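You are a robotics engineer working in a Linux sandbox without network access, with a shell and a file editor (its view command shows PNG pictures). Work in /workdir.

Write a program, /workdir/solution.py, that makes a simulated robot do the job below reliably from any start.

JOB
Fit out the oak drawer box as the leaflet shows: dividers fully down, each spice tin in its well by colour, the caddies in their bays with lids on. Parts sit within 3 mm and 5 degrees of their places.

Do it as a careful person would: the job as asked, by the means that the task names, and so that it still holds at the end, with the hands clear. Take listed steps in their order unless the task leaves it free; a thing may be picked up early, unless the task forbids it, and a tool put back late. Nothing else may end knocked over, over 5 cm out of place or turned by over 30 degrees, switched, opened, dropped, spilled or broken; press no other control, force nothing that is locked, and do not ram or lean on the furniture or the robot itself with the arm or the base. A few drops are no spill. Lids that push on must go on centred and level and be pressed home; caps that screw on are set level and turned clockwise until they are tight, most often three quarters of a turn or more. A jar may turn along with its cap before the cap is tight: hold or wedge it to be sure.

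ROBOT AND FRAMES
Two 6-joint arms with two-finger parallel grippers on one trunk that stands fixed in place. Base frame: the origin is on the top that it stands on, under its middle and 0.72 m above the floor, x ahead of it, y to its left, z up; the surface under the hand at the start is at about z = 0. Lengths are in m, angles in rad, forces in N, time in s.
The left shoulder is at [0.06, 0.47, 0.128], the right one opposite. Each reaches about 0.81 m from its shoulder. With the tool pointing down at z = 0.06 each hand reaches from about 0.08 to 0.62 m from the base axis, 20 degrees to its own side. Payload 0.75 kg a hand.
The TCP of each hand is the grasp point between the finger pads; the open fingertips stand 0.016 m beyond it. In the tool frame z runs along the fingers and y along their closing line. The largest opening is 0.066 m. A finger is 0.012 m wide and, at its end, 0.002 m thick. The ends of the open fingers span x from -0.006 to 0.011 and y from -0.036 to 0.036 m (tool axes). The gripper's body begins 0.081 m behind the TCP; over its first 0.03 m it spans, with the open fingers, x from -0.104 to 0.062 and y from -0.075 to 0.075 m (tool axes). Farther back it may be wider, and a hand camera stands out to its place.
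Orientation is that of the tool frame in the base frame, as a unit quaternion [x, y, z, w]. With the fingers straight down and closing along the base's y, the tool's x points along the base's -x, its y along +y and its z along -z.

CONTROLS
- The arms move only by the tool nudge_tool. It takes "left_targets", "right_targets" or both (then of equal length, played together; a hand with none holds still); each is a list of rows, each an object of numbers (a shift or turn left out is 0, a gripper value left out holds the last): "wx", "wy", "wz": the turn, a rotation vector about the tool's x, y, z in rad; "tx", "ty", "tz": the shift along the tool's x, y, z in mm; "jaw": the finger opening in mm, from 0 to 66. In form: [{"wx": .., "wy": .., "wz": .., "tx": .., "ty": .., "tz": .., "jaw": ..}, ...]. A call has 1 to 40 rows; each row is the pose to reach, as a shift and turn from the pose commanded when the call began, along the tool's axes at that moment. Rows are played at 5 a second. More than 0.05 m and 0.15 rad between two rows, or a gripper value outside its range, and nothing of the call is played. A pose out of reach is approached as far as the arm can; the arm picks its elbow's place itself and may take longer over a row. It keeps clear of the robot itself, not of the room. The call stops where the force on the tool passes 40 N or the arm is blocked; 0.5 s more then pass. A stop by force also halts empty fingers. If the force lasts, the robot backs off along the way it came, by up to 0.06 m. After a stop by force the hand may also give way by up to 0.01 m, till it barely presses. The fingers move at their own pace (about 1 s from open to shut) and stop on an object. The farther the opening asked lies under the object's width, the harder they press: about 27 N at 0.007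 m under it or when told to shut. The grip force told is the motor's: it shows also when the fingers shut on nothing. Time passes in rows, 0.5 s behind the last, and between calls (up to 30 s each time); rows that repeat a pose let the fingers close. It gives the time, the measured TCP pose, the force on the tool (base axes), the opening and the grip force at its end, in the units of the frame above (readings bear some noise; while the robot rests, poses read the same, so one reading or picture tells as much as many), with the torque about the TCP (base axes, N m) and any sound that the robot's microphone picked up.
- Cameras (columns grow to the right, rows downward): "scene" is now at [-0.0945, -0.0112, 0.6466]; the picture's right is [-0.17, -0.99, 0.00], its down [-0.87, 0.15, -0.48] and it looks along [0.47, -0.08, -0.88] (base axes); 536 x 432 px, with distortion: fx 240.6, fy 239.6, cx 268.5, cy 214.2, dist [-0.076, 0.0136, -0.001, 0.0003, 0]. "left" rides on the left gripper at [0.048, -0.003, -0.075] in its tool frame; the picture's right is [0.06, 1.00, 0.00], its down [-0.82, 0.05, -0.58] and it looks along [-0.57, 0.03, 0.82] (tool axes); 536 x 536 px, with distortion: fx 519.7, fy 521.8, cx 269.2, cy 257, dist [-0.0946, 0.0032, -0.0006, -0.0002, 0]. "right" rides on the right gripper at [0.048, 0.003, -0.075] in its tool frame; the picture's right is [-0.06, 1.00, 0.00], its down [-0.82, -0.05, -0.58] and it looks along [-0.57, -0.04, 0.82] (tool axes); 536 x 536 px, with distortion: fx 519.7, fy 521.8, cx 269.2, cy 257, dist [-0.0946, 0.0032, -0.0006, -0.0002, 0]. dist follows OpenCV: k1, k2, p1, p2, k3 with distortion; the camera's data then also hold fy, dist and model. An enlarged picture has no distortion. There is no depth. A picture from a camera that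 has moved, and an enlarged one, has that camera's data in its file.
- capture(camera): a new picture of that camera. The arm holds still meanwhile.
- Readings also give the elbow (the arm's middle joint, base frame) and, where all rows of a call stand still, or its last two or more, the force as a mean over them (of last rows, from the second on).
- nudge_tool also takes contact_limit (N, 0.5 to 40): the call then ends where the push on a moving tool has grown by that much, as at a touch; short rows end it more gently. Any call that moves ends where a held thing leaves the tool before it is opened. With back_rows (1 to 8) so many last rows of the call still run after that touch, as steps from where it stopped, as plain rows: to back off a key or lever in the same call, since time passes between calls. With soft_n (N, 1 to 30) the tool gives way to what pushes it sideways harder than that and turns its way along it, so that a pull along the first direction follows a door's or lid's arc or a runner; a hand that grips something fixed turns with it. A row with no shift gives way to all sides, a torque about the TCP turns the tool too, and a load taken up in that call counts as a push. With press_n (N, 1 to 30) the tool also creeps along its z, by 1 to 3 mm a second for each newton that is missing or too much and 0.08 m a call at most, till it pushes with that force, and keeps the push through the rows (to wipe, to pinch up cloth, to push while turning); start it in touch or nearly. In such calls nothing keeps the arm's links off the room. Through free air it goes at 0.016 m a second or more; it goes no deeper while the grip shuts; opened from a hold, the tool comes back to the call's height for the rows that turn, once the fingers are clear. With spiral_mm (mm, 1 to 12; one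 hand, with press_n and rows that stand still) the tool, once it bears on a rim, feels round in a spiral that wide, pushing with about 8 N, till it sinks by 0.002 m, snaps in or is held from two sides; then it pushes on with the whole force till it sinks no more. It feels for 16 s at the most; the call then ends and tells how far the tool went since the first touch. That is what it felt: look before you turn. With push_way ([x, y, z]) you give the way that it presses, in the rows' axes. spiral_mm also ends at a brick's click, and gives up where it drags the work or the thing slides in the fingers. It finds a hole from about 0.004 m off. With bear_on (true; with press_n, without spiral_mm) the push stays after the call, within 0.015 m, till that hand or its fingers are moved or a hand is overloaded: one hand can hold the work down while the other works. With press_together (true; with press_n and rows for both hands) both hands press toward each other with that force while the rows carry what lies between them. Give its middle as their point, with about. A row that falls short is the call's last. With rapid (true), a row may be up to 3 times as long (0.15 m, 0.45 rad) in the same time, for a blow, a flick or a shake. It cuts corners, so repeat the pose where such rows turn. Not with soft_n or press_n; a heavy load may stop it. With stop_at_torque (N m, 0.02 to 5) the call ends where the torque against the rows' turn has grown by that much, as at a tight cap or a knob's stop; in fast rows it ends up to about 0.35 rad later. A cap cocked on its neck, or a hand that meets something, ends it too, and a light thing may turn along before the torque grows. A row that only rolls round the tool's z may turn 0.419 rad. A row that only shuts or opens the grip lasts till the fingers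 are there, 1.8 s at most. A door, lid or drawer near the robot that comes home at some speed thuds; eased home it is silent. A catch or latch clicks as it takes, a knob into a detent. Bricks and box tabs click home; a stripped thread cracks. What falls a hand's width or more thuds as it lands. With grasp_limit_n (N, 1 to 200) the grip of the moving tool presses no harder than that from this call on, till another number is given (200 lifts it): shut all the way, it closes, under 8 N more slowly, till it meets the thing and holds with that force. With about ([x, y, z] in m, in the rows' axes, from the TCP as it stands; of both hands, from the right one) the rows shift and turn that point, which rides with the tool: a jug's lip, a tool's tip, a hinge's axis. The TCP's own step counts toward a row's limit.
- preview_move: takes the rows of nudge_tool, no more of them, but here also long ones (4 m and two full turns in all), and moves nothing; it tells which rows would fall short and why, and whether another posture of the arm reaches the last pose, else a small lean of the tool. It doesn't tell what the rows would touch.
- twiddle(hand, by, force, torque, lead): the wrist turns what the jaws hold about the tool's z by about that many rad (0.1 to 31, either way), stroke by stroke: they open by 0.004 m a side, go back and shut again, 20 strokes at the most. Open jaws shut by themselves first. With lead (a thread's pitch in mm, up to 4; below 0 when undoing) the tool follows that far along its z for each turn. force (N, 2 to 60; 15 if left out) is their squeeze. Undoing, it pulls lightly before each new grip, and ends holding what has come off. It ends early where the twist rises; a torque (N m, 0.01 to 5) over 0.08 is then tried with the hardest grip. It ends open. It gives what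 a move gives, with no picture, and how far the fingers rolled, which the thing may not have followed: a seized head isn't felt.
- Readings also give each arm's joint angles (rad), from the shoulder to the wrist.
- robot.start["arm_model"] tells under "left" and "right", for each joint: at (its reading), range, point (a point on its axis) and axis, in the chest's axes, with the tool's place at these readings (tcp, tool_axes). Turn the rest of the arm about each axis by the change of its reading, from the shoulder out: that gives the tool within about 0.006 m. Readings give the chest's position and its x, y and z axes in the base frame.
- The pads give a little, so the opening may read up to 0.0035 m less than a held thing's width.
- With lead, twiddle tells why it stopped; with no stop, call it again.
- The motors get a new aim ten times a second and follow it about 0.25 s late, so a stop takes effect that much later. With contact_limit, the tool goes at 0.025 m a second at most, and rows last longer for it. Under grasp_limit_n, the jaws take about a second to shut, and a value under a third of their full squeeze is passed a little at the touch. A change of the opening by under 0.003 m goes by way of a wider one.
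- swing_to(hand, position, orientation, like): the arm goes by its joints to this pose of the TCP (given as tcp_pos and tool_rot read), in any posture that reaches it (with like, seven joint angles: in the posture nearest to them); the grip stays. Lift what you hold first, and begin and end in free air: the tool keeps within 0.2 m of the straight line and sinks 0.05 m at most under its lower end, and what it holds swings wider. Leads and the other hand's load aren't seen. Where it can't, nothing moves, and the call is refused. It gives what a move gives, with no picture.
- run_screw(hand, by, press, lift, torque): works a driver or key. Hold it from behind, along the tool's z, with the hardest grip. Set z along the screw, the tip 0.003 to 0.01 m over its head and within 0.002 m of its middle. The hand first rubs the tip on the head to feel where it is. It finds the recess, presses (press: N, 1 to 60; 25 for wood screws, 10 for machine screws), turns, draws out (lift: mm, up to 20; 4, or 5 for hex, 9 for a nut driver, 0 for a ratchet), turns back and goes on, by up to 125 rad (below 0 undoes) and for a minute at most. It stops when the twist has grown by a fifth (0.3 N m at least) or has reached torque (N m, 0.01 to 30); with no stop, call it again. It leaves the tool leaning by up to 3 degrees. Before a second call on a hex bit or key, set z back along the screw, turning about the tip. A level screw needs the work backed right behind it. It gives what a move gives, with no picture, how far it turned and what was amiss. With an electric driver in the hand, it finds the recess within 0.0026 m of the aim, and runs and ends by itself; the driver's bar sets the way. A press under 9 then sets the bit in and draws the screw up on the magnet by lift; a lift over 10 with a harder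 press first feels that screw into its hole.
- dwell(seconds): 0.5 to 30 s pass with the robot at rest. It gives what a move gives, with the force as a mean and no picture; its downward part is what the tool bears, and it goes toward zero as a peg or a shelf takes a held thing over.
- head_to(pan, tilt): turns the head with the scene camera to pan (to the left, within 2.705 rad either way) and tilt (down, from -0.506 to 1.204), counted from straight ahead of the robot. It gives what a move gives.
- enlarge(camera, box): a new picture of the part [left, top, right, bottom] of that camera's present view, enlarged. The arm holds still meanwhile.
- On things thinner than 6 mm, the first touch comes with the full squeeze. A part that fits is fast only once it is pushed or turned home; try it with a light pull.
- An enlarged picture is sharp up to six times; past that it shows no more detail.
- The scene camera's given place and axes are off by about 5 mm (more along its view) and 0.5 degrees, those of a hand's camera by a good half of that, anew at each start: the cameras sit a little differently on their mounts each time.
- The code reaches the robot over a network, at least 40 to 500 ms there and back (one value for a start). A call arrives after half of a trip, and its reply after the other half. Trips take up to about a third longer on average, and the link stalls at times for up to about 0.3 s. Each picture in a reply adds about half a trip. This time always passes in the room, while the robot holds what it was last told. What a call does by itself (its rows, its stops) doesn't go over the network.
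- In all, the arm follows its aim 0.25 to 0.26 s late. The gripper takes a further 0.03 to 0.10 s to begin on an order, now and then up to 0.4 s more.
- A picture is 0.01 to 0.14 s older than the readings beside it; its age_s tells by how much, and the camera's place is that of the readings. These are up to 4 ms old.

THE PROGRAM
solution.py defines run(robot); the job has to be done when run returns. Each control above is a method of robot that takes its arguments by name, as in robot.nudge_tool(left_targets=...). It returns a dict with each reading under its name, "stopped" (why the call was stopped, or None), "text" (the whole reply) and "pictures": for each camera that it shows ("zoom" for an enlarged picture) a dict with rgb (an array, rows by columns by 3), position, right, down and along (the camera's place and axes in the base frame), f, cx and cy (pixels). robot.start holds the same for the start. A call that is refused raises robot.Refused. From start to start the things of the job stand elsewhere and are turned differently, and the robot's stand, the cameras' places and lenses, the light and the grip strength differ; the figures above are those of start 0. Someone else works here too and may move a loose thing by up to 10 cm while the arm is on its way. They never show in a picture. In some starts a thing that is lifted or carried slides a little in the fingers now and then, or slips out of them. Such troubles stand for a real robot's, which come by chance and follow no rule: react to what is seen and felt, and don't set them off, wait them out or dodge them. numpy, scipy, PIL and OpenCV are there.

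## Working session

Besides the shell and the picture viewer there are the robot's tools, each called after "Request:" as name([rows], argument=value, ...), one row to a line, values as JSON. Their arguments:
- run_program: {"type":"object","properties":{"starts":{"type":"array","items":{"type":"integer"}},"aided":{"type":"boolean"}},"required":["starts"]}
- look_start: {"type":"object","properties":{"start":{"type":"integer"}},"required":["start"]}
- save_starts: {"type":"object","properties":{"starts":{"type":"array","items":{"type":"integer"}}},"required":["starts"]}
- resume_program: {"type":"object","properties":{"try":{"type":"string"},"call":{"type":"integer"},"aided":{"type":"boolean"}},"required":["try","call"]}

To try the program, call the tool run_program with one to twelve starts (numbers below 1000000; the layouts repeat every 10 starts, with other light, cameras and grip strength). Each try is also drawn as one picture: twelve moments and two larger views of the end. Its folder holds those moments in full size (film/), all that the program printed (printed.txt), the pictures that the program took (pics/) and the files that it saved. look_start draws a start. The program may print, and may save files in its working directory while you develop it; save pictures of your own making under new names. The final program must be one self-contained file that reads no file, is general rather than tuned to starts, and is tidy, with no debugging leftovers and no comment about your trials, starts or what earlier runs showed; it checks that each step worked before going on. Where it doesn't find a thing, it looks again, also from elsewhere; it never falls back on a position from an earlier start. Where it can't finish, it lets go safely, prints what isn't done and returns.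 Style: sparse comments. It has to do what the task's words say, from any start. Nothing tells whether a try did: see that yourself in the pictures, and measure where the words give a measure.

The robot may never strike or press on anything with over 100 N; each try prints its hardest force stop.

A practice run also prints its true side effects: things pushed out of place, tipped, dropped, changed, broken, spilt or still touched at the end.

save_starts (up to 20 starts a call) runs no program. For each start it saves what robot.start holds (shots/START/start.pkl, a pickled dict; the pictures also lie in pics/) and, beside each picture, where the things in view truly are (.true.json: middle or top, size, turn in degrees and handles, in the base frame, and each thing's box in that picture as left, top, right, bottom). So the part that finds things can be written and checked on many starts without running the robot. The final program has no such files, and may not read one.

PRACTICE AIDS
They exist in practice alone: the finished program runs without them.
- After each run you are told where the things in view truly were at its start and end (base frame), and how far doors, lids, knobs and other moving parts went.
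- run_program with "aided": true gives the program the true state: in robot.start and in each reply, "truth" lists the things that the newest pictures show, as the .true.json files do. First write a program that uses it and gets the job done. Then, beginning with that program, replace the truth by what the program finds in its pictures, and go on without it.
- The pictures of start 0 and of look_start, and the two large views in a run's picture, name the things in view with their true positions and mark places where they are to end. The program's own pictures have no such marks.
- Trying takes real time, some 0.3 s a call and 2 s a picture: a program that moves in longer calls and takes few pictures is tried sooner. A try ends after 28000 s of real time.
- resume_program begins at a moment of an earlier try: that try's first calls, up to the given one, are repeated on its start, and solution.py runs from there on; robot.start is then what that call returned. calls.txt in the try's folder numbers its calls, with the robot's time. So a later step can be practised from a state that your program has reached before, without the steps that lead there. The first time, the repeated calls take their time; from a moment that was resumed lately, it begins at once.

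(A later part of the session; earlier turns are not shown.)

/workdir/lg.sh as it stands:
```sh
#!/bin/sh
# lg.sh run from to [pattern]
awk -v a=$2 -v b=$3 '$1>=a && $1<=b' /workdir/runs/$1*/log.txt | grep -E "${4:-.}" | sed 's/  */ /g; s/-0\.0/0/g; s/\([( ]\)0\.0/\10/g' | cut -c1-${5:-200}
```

View /workdir/runs/020_start59/film.png

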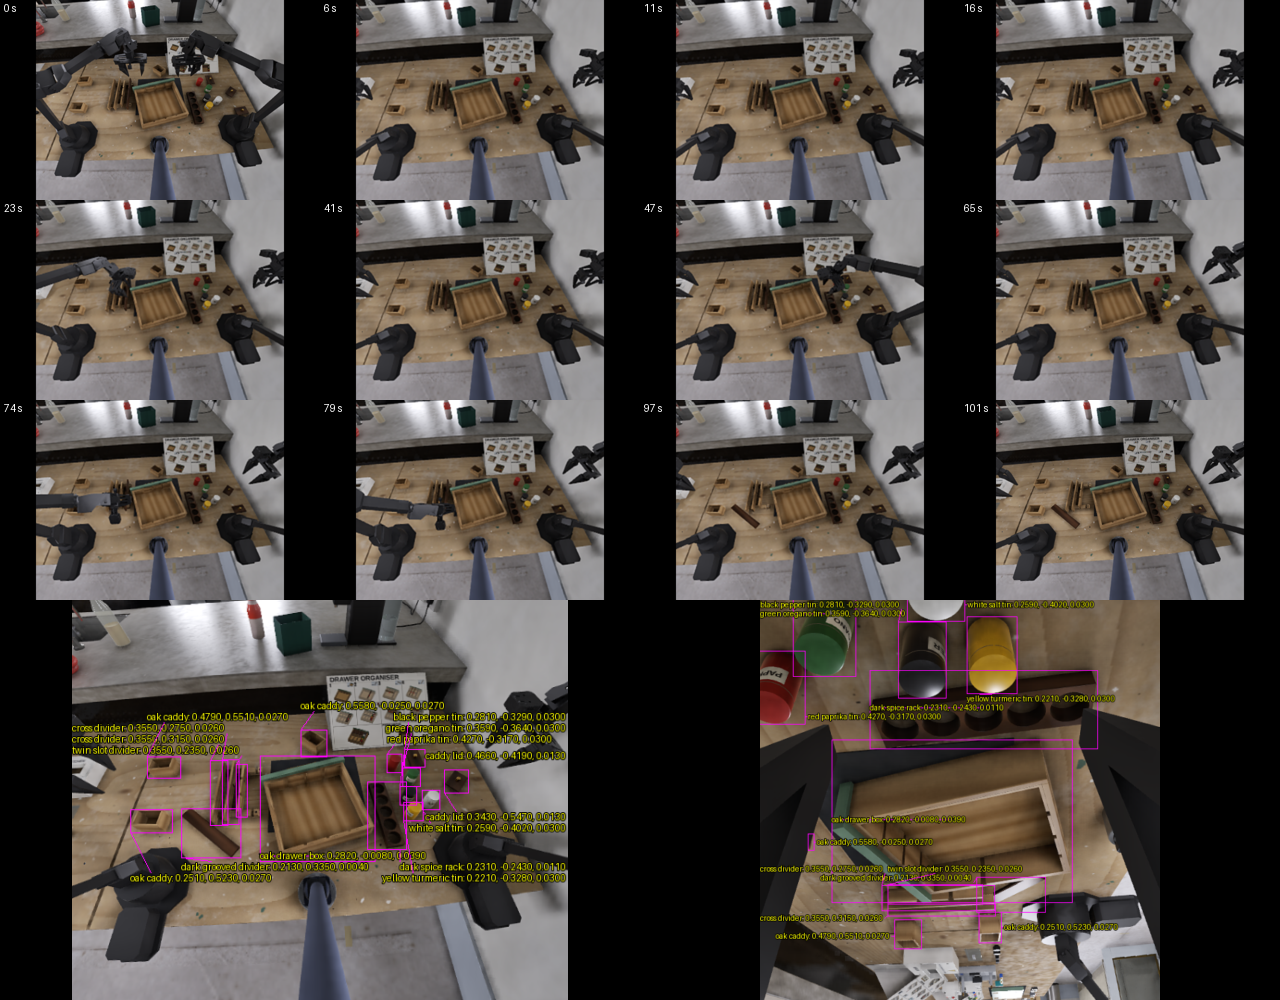

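```bash
cd /workdir; ./lg.sh 020_start55 405 440 . 240; cat src/c_parts.py src/g_plan.py
```

```text
 407 fit 75 caddy(-0.3 -0.3 0.4)(0.6 0.1 -0.1)[116:99 110:85 110:97 q72] box(-0.1 -0.2)(0)[373:94 496:95 403:96 q66] left(0.1 0 0)(0 0 0) right(-0.6 0 0.2)(0 0 0.1) 0.8s
 407 CHECK caddy 1 True off(0 -0.8 0)(0 0 0) est-true(1.2 0.8 0)
 407 PLAN caddy 2 L(0,0,43|-0) STOP(140 100 0) cost 3.2 4.2s real 730 robot 760
 409 l MOVE 25 err (0.8 -1.2 -1.5)(0.2 0.3 -0.1) q (-2 9 -9 1 6 -0) F (-0 -1 -1) w65.9
 410 fit 76 left(0.5 -0.3 -0.8)(-0.1 -0.1 0.1) caddy(-0.4 0.2 0.1)(0 0 0)[237:99 q70] caddy(0.2 0 0)(0 0 -0.2)[104:92 q63] lid 3(0 0 0)(0 0 0)[0:0 q0] lid 1(0 0 0)(0 0 0)[0:0 q0] 0.2s
 411 l move 4 err (-0.9 -0.6 -0.3)(-0.1 0.1 -0.1) q (-1 -1 3 -3 -1 1) F (2 -1 -0) w65.9
 412 l move 4 err (0.1 -0.1 2.1)(0 0 -0.1) q (0 -3 -3 -0 5 2) F (0 -0 0) w65.9
 413 l move 1 err (0.5 0.2 0.6)(0.1 0 -0.1) q (-0 1 -3 2 3 2) F (-2 1 -2) w65.9
 414 l grip 44.0 -> 55.0 33N
 415 STOPPED stopped in row 10 (left hand): the held thing left the tool; the commanded pose is now the measured one
 415 TROUBLE caddy 2 Dropped('stopped in row 10 (left hand): the held thing left the tool') ['(503 307 153)', '(241 -471 270)']
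 416 l move 24 err (-0.5 0.1 0.7)(-0.5 -1.3 0.4) q (19 -14 8 -14 -8 14) F (1 -0 0) w44.1
 417 l grip 66.0 -> 65.9 0N
 421 fit 77 box(0.1 0)(0)[545:95 q68] 0.4s
 422 fit 78 caddy(-4.9 3.0 0)(0 0 -0.3)[168:67 q35] 0s
 423 fit 79 caddy(1.5 0.4 0)(0 0 -1.2)[194:50 q23] 0s
 424 fit 80 caddy(-1.8 -0.5 0)(0 0 -1.9)[153:39 q27] 0s
 425 fit 81 caddy(2.1 -1.3 0)(0 0 1.5)[205:41 q20] 0s
 426 fit 82 caddy(2.3 4.3 -0.1)(0 0 -7.2)[157:52 q35] 0s
 427 fit 83 caddy(-1.5 -1.0 0)(0 0 -6.4)[175:42 q20] 0s
 428 fit 84 caddy(4.2 -0.3 0.1)(0 0 0.7)[204:45 q17] 0s
 429 fit 85 caddy(-1.1 0 -0.1)(0 0 4.9)[189:40 q16] 0s
 430 fit 86 caddy(6.8 -2.3 0.2)(0 0 -2.9)[207:48 q19] 0s
 431 fit 87 caddy(-2.0 -0.9 -0.1)(0 0 0.5)[179:39 q17] 0s
 433 SEARCH caddy 2 1 q0.15
 433 fit 88 caddy(-0.1 0.1 -0.1)(0 0.2 0.2)[148:24 197:35 q15] 0s
 435 SEARCH caddy 2 5 q0.19
 435 fit 89 caddy(-0.1 0.1 -0.1)(-0.1 0.2 0.3)[125:36 174:47 q19] 0s
 435 REFRESH False missing ['caddy 2'] UNEXPLAINED oak caddy(466 366 28)(0 56)98
 437 l MOVE 18 err (-0.9 0.6 -1.8)(0.4 -0.1 0.2) q (-6 1 5 2 0 -9) F (-1 2 -4) w65.9
 438 fit 90 caddy(-0.1 -0.5 -0.1)(0 0 -6.0)[111:44 q19] 0s
 438 fit 91 caddy(-1.5 4.5 -0.1)(0 0 9.1)[81:65 q30] 0s
 438 fit 92 caddy(-1.4 0.5 -0.1)(0 0 1.1)[27:30 q13] 0s
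 438 fit 93 caddy(3.8 1.0 -0.1)(0 0 1.3)[57:56 q25] 0s
 438 fit 94 caddy(-1.0 -2.0 0.1)(0 0 1.5)[61:33 q11] 0s
 438 fit 95 caddy(-0.5 -0.2 0)(0 0 0.4)[24:42 q21] 0s
 438 fit 96 caddy(1.3 -3.1 0.1)(0 0 0.3)[78:28 q12] 0s
 438 fit 97 caddy(0.8 1.3 0)(0 0 0.1)[70:27 q11] 0s
 438 fit 98 caddy(-0.6 1.3 0)(0 0 -4.9)[126:37 q18] 0s
 438 fit 99 caddy(1.4 -0.8 0)(0 0 -1.2)[111:41 q15] 0s


# ---------------------------------------------------------------- the kit (origin under the middle, long axis y)

GROOVES, SLOT_Y, FLOOR, RIM, WELL_PITCH = (-66.5, 0.0, 66.5), 23.5, 8, 62, 46


def box_shape():
    """The green front is at +y."""
    s = Shape().block((-141, 141), (-130, 130), (0, FLOOR)).block((-148, 148), (130, 148), (0, 74), True)
    s.block((-141, -133), (-130, 130), (0, RIM)).block((129, 141), (-130, 130), (0, RIM))
    s.block((-141, 141), (-130, -122), (0, RIM)).block((-141, 141), (122, 130), (0, RIM))
    s.path((-141, 130, 0), (-141, -130, 0), (141, -130, 0), (141, 130, 0))
    s.frame((-141, 141), (-130, 130), RIM).posts((-141, 141), (-130, 130), (0, RIM))
    s.posts((-129, 129), (-118, 118), (FLOOR, RIM))
    for z in (FLOOR, RIM):
        s.path((129, -118, z), (129, 118, z))

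    def grooved_wall(at, half, grooves):
        cuts = [-half, *grooves, half]
        for a, b in zip(cuts, cuts[1:]):
            i, j = a in grooves, b in grooves
            s.block(*zip(at(a + 4.3 * i, 0, 0), at(b - 4.3 * j, 5, RIM)))
            s.path(at(a + 5.6 * i, 0, RIM), at(b - 5.6 * j, 0, RIM))
            s.path(at(a + 4.3 * i, 0, FLOOR), at(b - 4.3 * j, 0, FLOOR))
        for g in grooves:
            s.path(at(g - 5.6, 0, RIM), at(g - 5.6, 4, RIM), at(g + 5.6, 4, RIM), at(g + 5.6, 0, RIM))
            for side in (-4.3, 4.3):
                for depth in (0, 4):
                    s.path(at(g + side, depth, FLOOR), at(g + side, depth, RIM - 4))

    grooved_wall(lambda a, depth, z: (a, 118 + depth, z), 129, GROOVES)
    grooved_wall(lambda a, depth, z: (a, -118 - depth, z), 129, GROOVES)
    grooved_wall(lambda a, depth, z: (-129 - depth, a, z), 118, (SLOT_Y,))
    return s


def dark_shape():
    a, b = SLOT_Y - 4.4, SLOT_Y + 4.4
    s = Shape().block((-1, 4), (-121.5, 121.5), (0, 40))
    s.block((-4, 4), (-121.5, a), (0, 40)).block((-4, 4), (b, 121.5), (0, 40))
    outline = [(-4, -121.5), (-4, a), (-1, a), (-1, b), (-4, b), (-4, 121.5), (4, 121.5), (4, -121.5), (-4, -121.5)]
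    for z in (0, 40):
        s.path(*[(x, y, z) for x, y in outline])
    return s.posts((-4, 4), (-121.5, 121.5), (0, 40)).posts((-4,), (a, b), (0, 40))


def board(s, outline):
    for x in (-4, 4):
        s.path(*[(x, y, z) for y, z in outline + outline[:1]])
    for y, z in outline:
        if z in (0, 40):
            s.path((-4, y, z), (4, y, z))
    return s


def twin_shape():
    s = Shape().block((-4, 4), (-99.25, 98.25), (0, 19.5))
    for y in ((-99.25, -37.65), (-28.85, 28.85), (37.65, 98.25)):
        s.block((-4, 4), y, (0, 40))
    notch = [(-5.5, 40), (-4.4, 37), (-4.4, 19.5), (4.4, 19.5), (4.4, 37), (5.5, 40)]
    slots = [(c + y, z) for c in (-33.25, 33.25) for y, z in notch]
    return board(s, [(-99.25, 0), (-99.25, 40)] + slots + [(98.25, 40), (98.25, 0)])


def cross_shape():
    a, b = SLOT_Y - 4.4, SLOT_Y + 4.4
    s = Shape().block((-4, 4), (-121.5, 121.5), (20.5, 40))
    s.block((-4, 4), (-121.5, a), (0, 40)).block((-4, 4), (b, 121.5), (0, 40))
    return board(s, [(-121.5, 0), (-121.5, 40), (121.5, 40), (121.5, 0), (b, 0), (b, 20.5), (a, 20.5), (a, 0)])


def rack_shape():
    s = Shape().block((-28, 28), (-117, 117), (0, 22), True)
    for y in np.arange(-2, 3) * WELL_PITCH:
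        s.hole(y, 20.7).ring(20.7, 22, y).ring(20.7, 0, y)
    return s


def caddy_shape():
    s = Shape().block((-28, 28), (-44, 44), (0, 5))
    for k in (-1, 1):
        s.block((23 * k, 28 * k), (-44, 44), (0, 54)).block((-28, 28), (39 * k, 44 * k), (0, 54))
    s.frame((-28, 28), (-44, 44), 0).frame((-28, 28), (-44, 44), 54).posts((-28, 28), (-44, 44), (0, 54))
    return s.frame((-23, 23), (-39, 39), 54)


def lid_shape():
    s = Shape().block((-28, 28), (-44, 44), (6, 10.4), True).block((-22, 22), (-38, 38), (0, 6))
    return s.rod(7, (10.4, 25)).ring(6.5, 25.7)


SHAPES = {
    "box": box_shape(), "dark": dark_shape(), "twin": twin_shape(), "cross": cross_shape(), "rack": rack_shape(),
    "tin": Shape().rod(20, (0, 60)).ring(20, 0).ring(20, 60), "caddy": caddy_shape(), "lid": lid_shape(),
    "stand": Shape().block((-80, 80), (-99, -79), (0, 16), True).block((-80, 80), (79, 99), (0, 16), True),
}
HANDLE = Shape().block((-55, 55), (148, 182), (0, 50))
STAND_SLOTS = {"dark divider": 60, "twin divider": 20, "cross divider 1": -20, "cross divider 2": -60}
TIN_COLOURS = ("black", "white", "green", "yellow", "red")

# Places in the box's frame, as the leaflet shows them.
BAYS = [shift(x * MM, 72.75 * MM, FLOOR * MM) for x in (-99.75, -33.25, 33.25)]
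PLACES = {
    "dark": [shift(GROOVES[2] * MM, 0, FLOOR * MM)],
    "twin": [shift(-33.25 * MM, SLOT_Y * MM, FLOOR * MM) @ rz(-math.pi / 2)],
    "cross": [shift(x * MM, 0, FLOOR * MM) for x in GROOVES[:2]],
    "rack": [shift(99.75 * MM, 0, FLOOR * MM)],
    "tin": [shift(99.75 * MM, k * WELL_PITCH * MM, FLOOR * MM) for k in (2, 1, 0, -1, -2)],
    "caddy": BAYS,
}

# Log red/green, blue/green and brightness against the worktop: mean and spread.
COLOURS = {
    "oak": ((0.07, -0.12, -0.25), (0.10, 0.14, 0.60)), "brown": ((0.10, 0.04, -0.95), (0.09, 0.12, 0.40)),
    "black": ((-0.11, 0.20, -0.95), (0.09, 0.14, 0.40)), "white": ((-0.13, 0.19, 0.30), (0.09, 0.12, 0.35)),
    "green": ((-0.52, -0.18, -0.55), (0.20, 0.20, 0.50)), "yellow": ((0.07, -0.82, -0.12), (0.15, 0.28, 0.50)),
    "red": ((0.68, 0.14, -0.60), (0.28, 0.20, 0.50)),
}


# ---------------------------------------------------------------- the robot's solids

TIP = 16.2 * MM


def finger_shape(k):
    tip = [(-1.5, 0, 16.2), (8.5, 0, 16.2), (8.5, 1.5 * k, 16.2), (-1.5, 1.5 * k, 16.2)]
    waist = [(-20, 5.1 * k, -35), (18.3, 5.1 * k, -35), (18.3, 25.3 * k, -35), (-20, 25.3 * k, -35)]
    root = [(x, y * k, z) for x, z in ((-24, -48), (30, -46), (-18, -75), (18, -75)) for y in (7, 27)]
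    s = Shape().wedge(tip + waist).wedge(waist + root).path(*tip[:2])
    for a, b in zip(tip, waist):
        s.path(a, b)
    return s


FINGERS = {k: finger_shape(k) for k in (-1, 1)}
PALM = (Shape().block((-20, 20), (-75, 75), (-98, -74)).block((-30, 30), (-40, 40), (-100, -81))
        .block((-36, 20), (-22, 22), (-140, -95)).block((-22, 22), (-25, 25), (-218, -140))
        .block((-111, -63), (-21, 21), (-134, -95)).block((-70, -30), (-10, 10), (-138, -112)))
LENS = Shape().block((42, 63), (-11, 11), (-92, -72)).block((20, 50), (-4, 4), (-92, -82))
FOREARM = Shape().block((-20, 20), (-25, 25), (-25, 315)).block((-22, 38), (-27, 27), (120, 235))
UPPER_ARM = Shape().block((-45, 22), (-40, 40), (-30, 325))
ARM_BASE = Shape().rod(105, (0, 12)).rod(72, (0, 85)).rod(58, (0, 150))
KEEP_OUT = Shape().rod(113, (0, 86))  # the arm does not go this near its own base
POLE = Shape().rod(48, (0, 25)).rod(24, (0, 600))
HAND_CAMERA = {"left": pose(np.array([47.39, -2.86, -74.13]) * MM, rot([-0.4901, -0.4620, 1.4592])),
               "right": pose(np.array([47.65, 2.98, -74.99]) * MM, rot([-0.4687, -0.4981, 1.5744]))}


# ---------------------------------------------------------------- choosing grips

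CRUISE = 0.105
PAD_X = 2.5 * MM

# first and last are (arm, grasp) and goal is (host, seat); without a goal the part only changes grip.
Plan = namedtuple("Plan", "cost first meeting last goal stop")


def block_points(shape, step=14 * MM):
    out = []
    for lo, hi in shape.blocks:
        axes = [np.linspace(a, b, 1 + math.ceil((b - a) / step)) for a, b in zip(lo, hi)]
        P = np.stack(np.meshgrid(*axes), -1).reshape(-1, 3)
        out.append(P[((P == lo) | (P == hi)).any(1)])
    return np.concatenate(out)


def finger_points():
    """Rim of the finger on the +y side, with its pad, from the tip to the root."""
    profile = np.array([(0, -3, 9, 0, 2), (14, -7, 11.5, 0, 8), (51, -20, 18.3, 5, 25.3), (63, -24, 31, 6, 27),
                        (90, -18, 18, 7, 27)])
    out = []
    for h in (0, 3, 6, 9, 12, 16, 20, 25, 31, 37, 44, 51, 63, 76, 90):
        x0, x1, y0, y1 = [np.interp(h, profile[:, 0], column) for column in profile.T[1:]]
        out += [(x, y, TIP / MM - h) for x in np.linspace(x0, x1, 3 + (h > 18) * 2) for y in (y0, y1)]
    return np.array(out) * MM


FINGER_POINTS = finger_points()
BODY_POINTS = np.r_[block_points(PALM), block_points(LENS)]
FOREARM_POINTS = block_points(FOREARM, 30 * MM)


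def hand_points(jaw):
    one = FINGER_POINTS + (0, jaw / 2, 0)
    return np.r_[one, one * (1, -1, 1), BODY_POINTS]


def clearance(points, H, solids):
    """Room between points of the hand and the solids, less an allowance that grows away from the fingertips."""
    P = apply(H, points)
    room = P[:, 2]
    for shape, T in solids:
        room = np.minimum(room, shape.distance(apply(inv(T), P)))
    return float((room - 0.05 * (TIP - points[:, 2])).min())


class Grasp:
    """The fingertips lie at `tip` (mm, part's frame); at yaw 0 they close along the part's y."""

    def __init__(self, tip, yaw, pitch, width, cost):
        self.T = shift(*np.array(tip) * MM) @ rz(yaw * DEG) @ DOWN @ ry(pitch * DEG) @ shift(-PAD_X, 0, -TIP)
        self.width, self.cost = width * MM, cost + (pitch / 35) ** 2
        self.wide, self.loose = min(OPEN, self.width + 22 * MM), self.width + 5 * MM

    def holds(self, arm):
        return -4.2 * MM < arm.width - self.width < 5 * MM

    def palm(self):
        return self.T[:3, 3] - 0.09 * self.T[:3, 2]


def grasps(kind):
    across, leans = (90, -90), (0, -10, 10, -20, 20, -30, 30)
    if kind in ("dark", "twin", "cross"):
        places = {"twin": (0, -12, 12, -56, 56, -70, 70, -82, 82)}.get(kind, (0, -12, -28, -46, 46, -64, 64, -82, 82, -100, 100))
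        return [Grasp((0, y, 15), a, p, 8, (y / 60) ** 2) for y in places for a in across for p in leans]
    if kind == "rack":
        return [Grasp((0, 0, 6), a, p, 52, 0) for a in (0, 180) for p in leans[:5]]
    if kind == "tin":
        return [Grasp((0, 0, z), a, p, 40, (z - 38) / 10)
                for z in (38, 42, 46) for a in range(0, 360, 15) for p in leans[:5]]
    if kind == "lid":
        return [Grasp(np.r_[6 * math.sin(p * DEG) * rz(a * DEG)[:2, 0], 13.5 + abs(p) / 12], a, p, 14, 0)
                for a in range(0, 360, 15) for p in leans]
    leans += (-40, 40)
    return ([Grasp((0, y, 43), a, p, 56, abs(y) / 60) for y in (0, -20, 20) for a in across for p in leans]
            + [Grasp((x, y, 43), a, p, 5, 0.3 + abs(y) / 40)
               for x in (-25.5, 25.5) for y in (0, -15, 15) for a in across for p in leans]
            + [Grasp((x, y, 43), a, p, 5, 0.6 + abs(x) / 40)
               for x in (0, -8, 8) for y in (-41.5, 41.5) for a in (0, 180) for p in leans])


def alike(kind):
    """The turns that leave a part looking the same."""
    step = {"tin": 15, "rack": 180, "caddy": 180, "lid": 180}.get(kind, 360)
    return [rz(a * DEG) for a in range(0, 360, step)]


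def raised(T, height):
    return shift(z=height) @ T


def strain(arm, H):
    """How awkward a pose is for the arm; infinite where it is not safely within reach."""
    q = arm.rough_joints(H)
    if q is None or (q < Q_LOW + (0.1, 0.1, 0.2, 0.3, 0.4, 0.15)).any() or (q > Q_HIGH - (0.1, 0.1, 0.2, 0.3, 0.06, 0.15)).any():
        return math.inf
    return 2 * max(0.0, 1.0 - q[2]) ** 2 + 0.02 * q[5] ** 2 + 2 * max(0.0, 0.8 - q[4]) ** 2


def crowding(room, wanted):
    return math.inf if room < 0.3 * MM else 2 * max(0.0, 1 - room / wanted) ** 2


class Planner:
    """Picks hands and grips for one part, with a hand-over or a stop on the way where one grip cannot do it all."""

    def __init__(self, world, thing):
        self.world, self.thing = world, thing
        usable = [g for g in grasps(thing.kind)
                  if clearance(BODY_POINTS, raised(g.T, 1), [(thing.shape, shift(z=1))]) > 2 * MM]
        self.holds = [(arm, g) for arm in world.arms for g in usable]
        self.solids = [(t.shape, t.at()) for t in world.things() if t is not thing] + world.fixtures
        self.solids.append((HANDLE, world.box.at()))
        self.side_limit = max(0.7, max(abs(t.at()[1, 3]) for t in world.things()) + 0.08)
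        self.known = {}

    def room(self, H, jaw):
        key = (H.round(4) + 0.0).tobytes(), jaw
            near = [(s, T) for s, T in self.solids if s.distance(apply(inv(T), H[None, :3, 3]))[0] < 0.17]
            points = hand_points(jaw)
            self.known[key] = min(clearance(points, H, near), self.side_limit - np.abs(apply(H, points)[:, 1]).max())

    def hidden(self, T, holds):
        """The share of the part's outline that the hands hide from the scene camera."""
        shape, back = self.thing.shape, inv(self.world.head.cam)
        P = apply(back @ T, shape.edges(inv(back @ T)[:3, 3])[0][::9])
        P = P[unhidden(P, [(shape, back @ T, SNUG)])]
        solids = [(s, back @ S, 2 * MM) for arm, g in holds
                  for s, S in arm_solids(arm.name, T @ g.T, arm.rough_joints(T @ g.T), g.width)]
        return 1 - unhidden(P, solids).mean()

    @staticmethod
    def reach(arm, T, g):
        return max(strain(arm, T @ g.T), strain(arm, raised(T @ g.T, CRUISE - T[2, 3])))

    def picking(self, arm, g, T, shut=False):
        cost = self.reach(arm, T, g)
        if cost < math.inf:
            upper, fore, _, _, H = links(arm.name, arm.rough_joints(T @ g.T))
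            own = min(clearance(BODY_POINTS, H, [(UPPER_ARM, upper)] + self.world.fixtures) - 8 * MM,
                      POLE.distance(apply(fore, FOREARM_POINTS)).min() - 25 * MM)
            base = KEEP_OUT.distance(apply(shift(*-SHOULDER[arm.name][:2]) @ H, hand_points(OPEN))).min()
            cost += 4 * crowding(base + 6 * MM, 22 * MM)
            cost += crowding(self.room(T @ g.T, 0.0 if shut else g.wide), 8 * MM) + crowding(own, 25 * MM)
        return cost

    def placing(self, arm, g, goals):
        best = math.inf, None
        for goal in goals:
            T = goal[0].at() @ goal[1]
            key = arm.name, ((T @ g.T).round(4) + 0.0).tobytes()
                cost = 2 * self.reach(arm, T, g)
                if cost < math.inf:
                    cost += crowding(self.room(T @ g.T, g.loose), 4 * MM)
                if cost < math.inf:
                    cost += 1.5 * self.hidden(raised(T, 0.04), [(arm, g)])
                self.known[key] = cost
            if self.known[key] < best[0]:
                best = self.known[key], goal
        return best

    def still_fits(self, arm):
        """Whether the part can reach its place as it now lies in the fingers."""
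        H = self.thing.place() @ self.thing.grasp.T
        return self.room(H, self.thing.grasp.loose) > -1.5 * MM and arm.joints(raised(H, -6 * MM)) is not None

    def pressing(self):
        """A hand and its pose with shut fingertips on the higher end of a divider."""
        T = self.thing.at()
        y = 80 * np.clip(T[2, 1] / 0.01, -1, 1)
        options = [(arm, Grasp((0, y, 40), a, p, 0, 0)) for arm in self.world.arms for a in range(0, 360, 30)
                   for p in (0, -15, 15, -30)]
        cost, arm, g = min(((self.picking(arm, g, T, True) + g.cost, arm, g) for arm, g in options), key=lambda x: x[0])
        if cost == math.inf:
            raise Trouble("no way to press it")
        return arm, T @ g.T

    def meeting(self, giver, g, taker, h):
        """The part's pose for passing it from one hand to the other, with its cost."""
        def hand(T, grasp):
            return arm_solids("left", T @ grasp.T, np.zeros(6), grasp.wide)[:4]

        high = shift(z=1)
        for a, b in ((g, h), (h, g)):
            if any(clearance(hand_points(a.wide), high @ a.T @ shift(z=-d), hand(high, b)) < 18 * MM for d in (0, 0.05)):
                return math.inf, None
        spots = [shift(x, y, CRUISE) @ rz(a * DEG) for x in (0.24, 0.3, 0.36) for y in (-0.05, 0, 0.05)
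                 for a in range(0, 360, 20)]
        best = math.inf, None
        for cost, T in sorted(((sum(strain(arm, T @ grasp.T @ shift(z=-0.05)) + strain(arm, T @ grasp.T)
                                    for arm, grasp in ((giver, g), (taker, h))) / 2, T) for T in spots), key=lambda x: x[0]):
            if cost >= best[0]:
                break
            for (arm, a), (second, b) in (((giver, g), (taker, h)), ((taker, h), (giver, g))):
                solids = arm_solids(second.name, T @ b.T, second.rough_joints(T @ b.T), b.wide) + self.world.fixtures
                H = T @ a.T @ shift(z=-0.05)
                fore = links(arm.name, arm.rough_joints(T @ a.T))[1]
                room = min([clearance(BODY_POINTS, homeward(arm, H, d), solids) for d in (0.03, 0.07, 0.12)]
                           + [s.distance(apply(inv(S) @ fore, FOREARM_POINTS)).min() for s, S in solids])
                cost += crowding(room - 15 * MM, 20 * MM) + 0.1 * strain(arm, homeward(arm, H, 0.12))
            cost += self.hidden(T, [(giver, g), (taker, h)])
            if cost < best[0]:
                best = cost, T
        return best

    def by_hand_over(self, picks, places, limit):
        palms = {hold: hold[1].palm().tolist() for hold in [*picks, *places]}
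        pairs = sorted(((2 + c + 0.25 * a[1].cost + d + b[1].cost, a, b) for a, c in picks.items()
                        for b, (d, _) in places.items() if a[0] is not b[0] and math.dist(palms[a], palms[b]) > 0.14),
                       key=lambda x: x[0])
        found = []
        for cost, a, b in pairs[:1500]:
            if cost >= limit or len(found) == 4:
                break
            extra, T = self.meeting(*a, *b)
            if T is not None:
                found.append(Plan(cost + extra, a, T, b, places[b][1], None))
                limit = min(limit, cost + extra)
        return found

    def free_spots(self):
        """Level places with room for the part, those most evenly within both arms' reach first."""
        box = self.world.box.at()
        P = np.array([(x, y, 0.005) for x in np.arange(0.06, 0.53, 0.02) for y in np.arange(-0.22, 0.23, 0.02)])
        room = np.min([s.distance(apply(inv(T), P)) for s, T in self.solids], 0)
        radius = np.linalg.norm(corners(self.thing.shape, np.eye(4))[0, :2])
        spots = []
        for p in sorted(P[room > radius + 0.018], key=lambda p: math.hypot(p[0] - 0.06, abs(p[1]) + 0.47)):
            if len(spots) < 8 and all(np.linalg.norm(p[:2] - T[:2, 3]) > 0.05 for T in spots):
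                spots.append(shift(*p[:2]))
        spots = [(0.0, T @ rz(a * DEG)) for T in spots for a in range(0, 360, 30)]
        origin = self.thing.origin
        if self.thing.parent in self.world.arms and origin is not None:
            outline = apply(origin, self.thing.shape.edges(np.ones(3))[0][::5])
            if all(s.distance(apply(inv(T), outline)).min() > 4 * MM for s, T in self.solids):
                spots += [(0.0, origin @ S) for S in alike(self.thing.kind)]
        if self.thing.kind == "caddy":
            spots += [(1.5, box @ shift(BAYS[1][0, 3], y, 48 * MM) @ rz(a * DEG)) for y in (-0.03, -0.065) for a in (90, -90)]
        return spots

    def by_stop(self, picks, places):
        firsts = sorted(picks, key=lambda a: picks[a] + a[1].cost)[:60]
        seconds = sorted(places, key=lambda b: places[b][0] + b[1].cost)[:60]
        found = []
        for cost, T in self.free_spots():
            chosen = []
            for options in ([(picks[a], a) for a in firsts], [(places[b][0], b) for b in seconds]):
                options = sorted(options, key=lambda x: x[0] + x[1][1].cost + self.reach(x[1][0], T, x[1][1]))[:4]
                c, hold = min(((c + h[1].cost + self.picking(*h, T), h) for c, h in options), key=lambda x: x[0],
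                              default=(math.inf, None))
                cost += 0.8 * c
                chosen.append(hold)
                if cost == math.inf:
                    break
            found.append(Plan(2 + cost, chosen[0], None, chosen[0], None, T))
        return found

    def plan(self, goals):
        thing = self.thing
        goals = [(host, seat @ S) for host, seat in goals for S in alike(thing.kind)]
        if thing.parent in self.world.arms:
            picks = {(thing.parent, thing.grasp): 0.0}
        else:
            T = thing.at()
            picks = {(arm, g): self.picking(arm, g, T) + 1.5 * sum(np.less(apart(T @ g.T, H), (0.012, 0.2)).all()
                                                                   for H in thing.missed) for arm, g in self.holds}
        picks = {hold: cost for hold, cost in picks.items() if cost < math.inf}
        places = {hold: self.placing(*hold, goals) for hold in picks}
        spent = 30 * (thing.failures >= 2)
        plans = [Plan(picks[h] + h[1].cost + cost + spent, h, None, h, goal, None) for h, (cost, goal) in places.items()]
        direct = min([math.inf] + [p.cost for p in plans])
        if direct > (20 if thing.stops or thing.parent else 4.5):
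            places = {hold: self.placing(*hold, goals) for hold in self.holds}
            if thing in self.world.dividers:
                places = {hold: place if place[0] < math.inf else (12, None) for hold, place in places.items()}
                plans += self.by_hand_over(picks, places, direct)
            else:
                plans += self.by_stop(picks, {hold: place for hold, place in places.items() if place[0] < math.inf})
        best = min(plans, key=lambda p: p.cost, default=None)
        if best is None or best.cost == math.inf:
            raise Trouble("no way to grip it")
        return best
```

View /workdir/runs/020_start55/film.png

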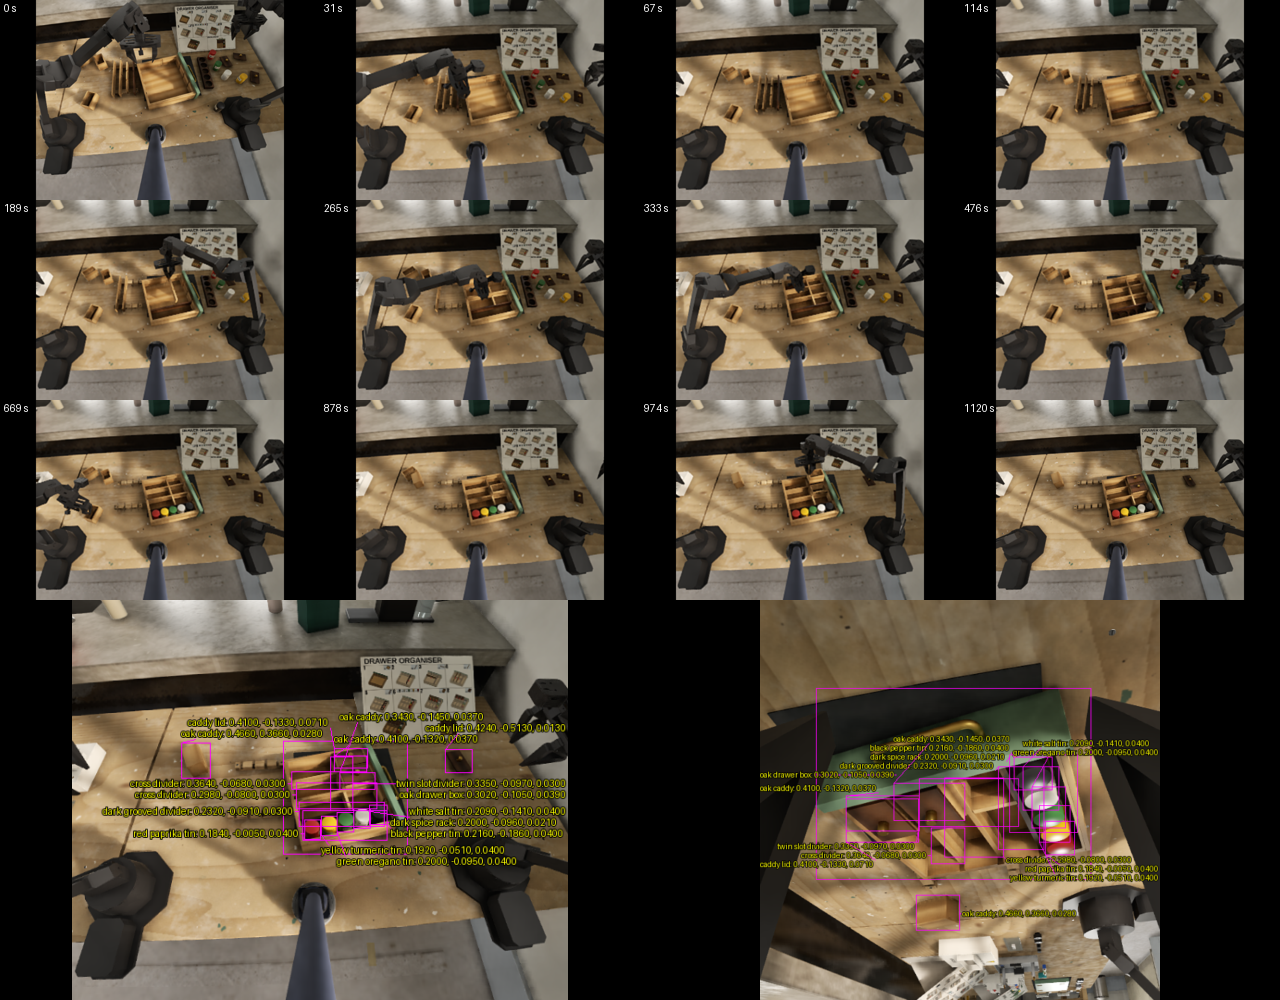

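```bash
cd /workdir; for r in runs/01[6-9]* runs/020*; do n=$(basename $r); echo "== $n"; awk '/PLAN (dark|twin|cross)/{p=1; print; next} p&&/grip/&&!g{print; g=1} p&&g&&/ fit /{print; p=0; g=0}' $r/log.txt | sed 's/  */ /g; s/-0\.0/0/g' | awk '/PLAN/{printf "%s %s %s %s %s %s %s %s %s| ",$3,$5,$6,$7,$8,$9,$10,"",""} /grip/{printf "%s %s | ",$6,$7} / fit /{match($0,/(dark|twin|cross) ?\([^\]]*\]/); print substr($0,RSTART,RLENGTH)}' | sed 's/cost[^|]*//' | grep -E '\(0,-?(46|56|64|70|82|100)' | cut -c1-170; done
```

```text
== 016_start30
dark L(0,-100,15|20) (360 -50 105)160 R(0,0,15|10) | 7.0 33N | dark (-1.4 -1.1 1.6)(1.2 -0.9 0.3)[106:98 118:99 145:94 q74]
twin L(0,-56,15|-10) | 7.0 32N | twin (0.2 1.0 -0.4)(-1.4 -0.1 0.1)[152:93 141:92 109:80 q67]
cross 2 L(0,-28,15|30) (360 -50 105)160 R(0,46,15|10)  | 7.0 34N | cross(-1.3 -0.4 0.3)(0.4 0.4 0.3)[132:85 97:96 101:97 q66]
== 016_start34
dark L(0,-100,15|30) (360 -50 105)180 R(0,0,15|-0) | 7.0 28N | dark (-2.3 -0.7 6.4)(0.3 -3.7 -0.1)[103:96 128:98 169:75 q68]
twin L(0,-56,15|-0) (360 0 105)180 R(0,56,15|20) | 7.2 29N | twin (0.5 -0.4 0.7)(0.2 -0.1 -0.2)[172:93 119:97 98:66 q64]
cross 1 L(0,46,15|-20) | 7.3 29N | cross(-1.5 -0.5 0.7)(0.5 0.1 -0.3)[166:99 118:75 101:71 q63]
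cross 2 L(0,46,15|30) | 7.3 30N | cross(0.5 -0.5 0.8)(0.4 0.5 0.1)[188:87 114:86 96:95 q65]
== 017_start34
== 018_start34
== 019_start41
dark L(0,-100,15|20) (360 -50 105)160 R(0,0,15|10) | 7.0 31N | dark (0.0 -1.0 1.3)(0.9 -0.7 0.2)[106:97 122:98 191:96 q75]
cross 2 L(0,-28,15|30) (360 -50 105)160 R(0,46,15|10)  | 7.3 31N | cross(0.5 -0.6 -0.1)(0.7 0.4 0.2)[181:82 104:92 101:100 q60]
== 019_start43
dark L(0,-100,15|20) (360 -50 105)160 R(0,0,15|10) | 6.9 33N | dark (0.4 -0.2 1.1)(-0.2 -0.3 -0.3)[117:99 124:93 187:96 q74]
cross 2 L(0,-46,15|-10) | 7.2 33N | cross(-3.1 0.0 0.6)(0.0 -0.2 -0.2)[195:95 26:85 146:93 q64]
== 019_start44
dark L(0,-100,15|30) (360 -50 105)180 R(0,0,15|-0) | 6.9 30N | dark (0.2 -1.1 5.0)(1.3 -2.9 0.7)[80:98 132:98 168:96 q77]
twin L(0,-56,15|-0) (360 0 105)180 R(0,56,15|20) | 7.3 30N | twin (0.5 -0.3 -0.4)(0.3 -0.3 -0.1)[131:89 117:97 68:100 q68]
cross 1 L(0,46,15|-20) | 7.3 30N | cross(-0.1 0.1 0.4)(-0.2 -0.2 0.0)[125:99 117:89 98:79 q62]
cross 2 L(0,46,15|30) | 7.3 30N | cross(-0.6 -0.8 1.6)(0.8 -1.1 0.5)[132:96 114:95 99:93 q68]
== 019_start48
twin L(0,82,15|10) (360 50 105)0 R(0,-12,15|20) | 7.2 32N | twin (0.3 -0.8 -0.9)(0.9 -0.5 0.0)[93:99 121:90 166:96 q63]
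cross 1 L(0,-46,15|-20) | 7.2 32N | cross(-1.0 1.2 0.4)(-1.4 -0.2 0.3)[123:98 125:90 93:88 q63]
cross 2 L(0,-46,15|-30) | 7.2 33N | cross(-0.6 1.5 0)(-1.7 0 0.5)[103:93 120:90 97:97 q68]
== 020_start50
dark L(0,-100,15|20) (360 -50 105)160 R(0,0,15|10) | 6.9 33N | dark (-0.1 0.2 0.2)(-0.7 -0.5 -0.4)[88:97 124:69 192:97 q71]
twin L(0,-56,15|-10) | 7.2 32N | twin (-0.3 0.8 0.1)(-0.9 -0.1 0.1)[152:95 138:94 108:85 q67]
cross 2 L(0,-28,15|30) (360 -50 105)160 R(0,46,15|10)  | 7.2 34N | cross(0.1 -0.9 0.2)(0.8 0.3 0.4)[182:95 101:98 145:99 q72]
== 020_start52
dark L(0,-100,15|20) (360 -50 105)160 R(0,0,15|10) | 7.0 33N | dark (0.3 0.6 0.8)(-1.1 -0.2 -0.5)[90:98 122:71 194:82 q65]
== 020_start55
dark L(0,-64,15|-10) | 7.0 33N | dark (-0.7 1.3 0.3)(-1.7 -0.2 0.1)[136:94 110:95 92:91 q72]
twin L(0,56,15|10) (360 0 105)-20 R(0,-56,15|10) | 7.0 33N | twin (-0.5 -0.5 0.5)(0.3 -0.3 -0.1)[138:85 122:86 108:98 q65]
== 020_start56
cross 2 L(0,64,15|30) (360 -50 105)-20 R(0,-12,15|10)  | 7.5 26N | cross(-0.2 -0.8 0.3)(1.1 0.7 0.6)[182:95 120:99 173:93 q70]
== 020_start57
dark L(0,-82,15|-0) (360 0 105)180 R(0,46,15|10) | 7.0 24N | dark (-1.2 -0.2 1.4)(0 -0.4 -0.2)[144:99 109:89 144:85 q69]
cross 2 L(0,-46,15|30) | 7.4 24N | cross(0.3 -0.3 0.7)(0.1 0.4 -0.2)[185:90 34:100 135:90 q60]
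== 020_start59
dark L(0,-100,15|30) (300 -50 105)180 R(0,0,15|-0) | 7.2 20N | awk: fatal: cannot open file `runs/017_start34/log.txt' for reading: No such file or directory
awk: fatal: cannot open file `runs/018_start34/log.txt' for reading: No such file or directory
```

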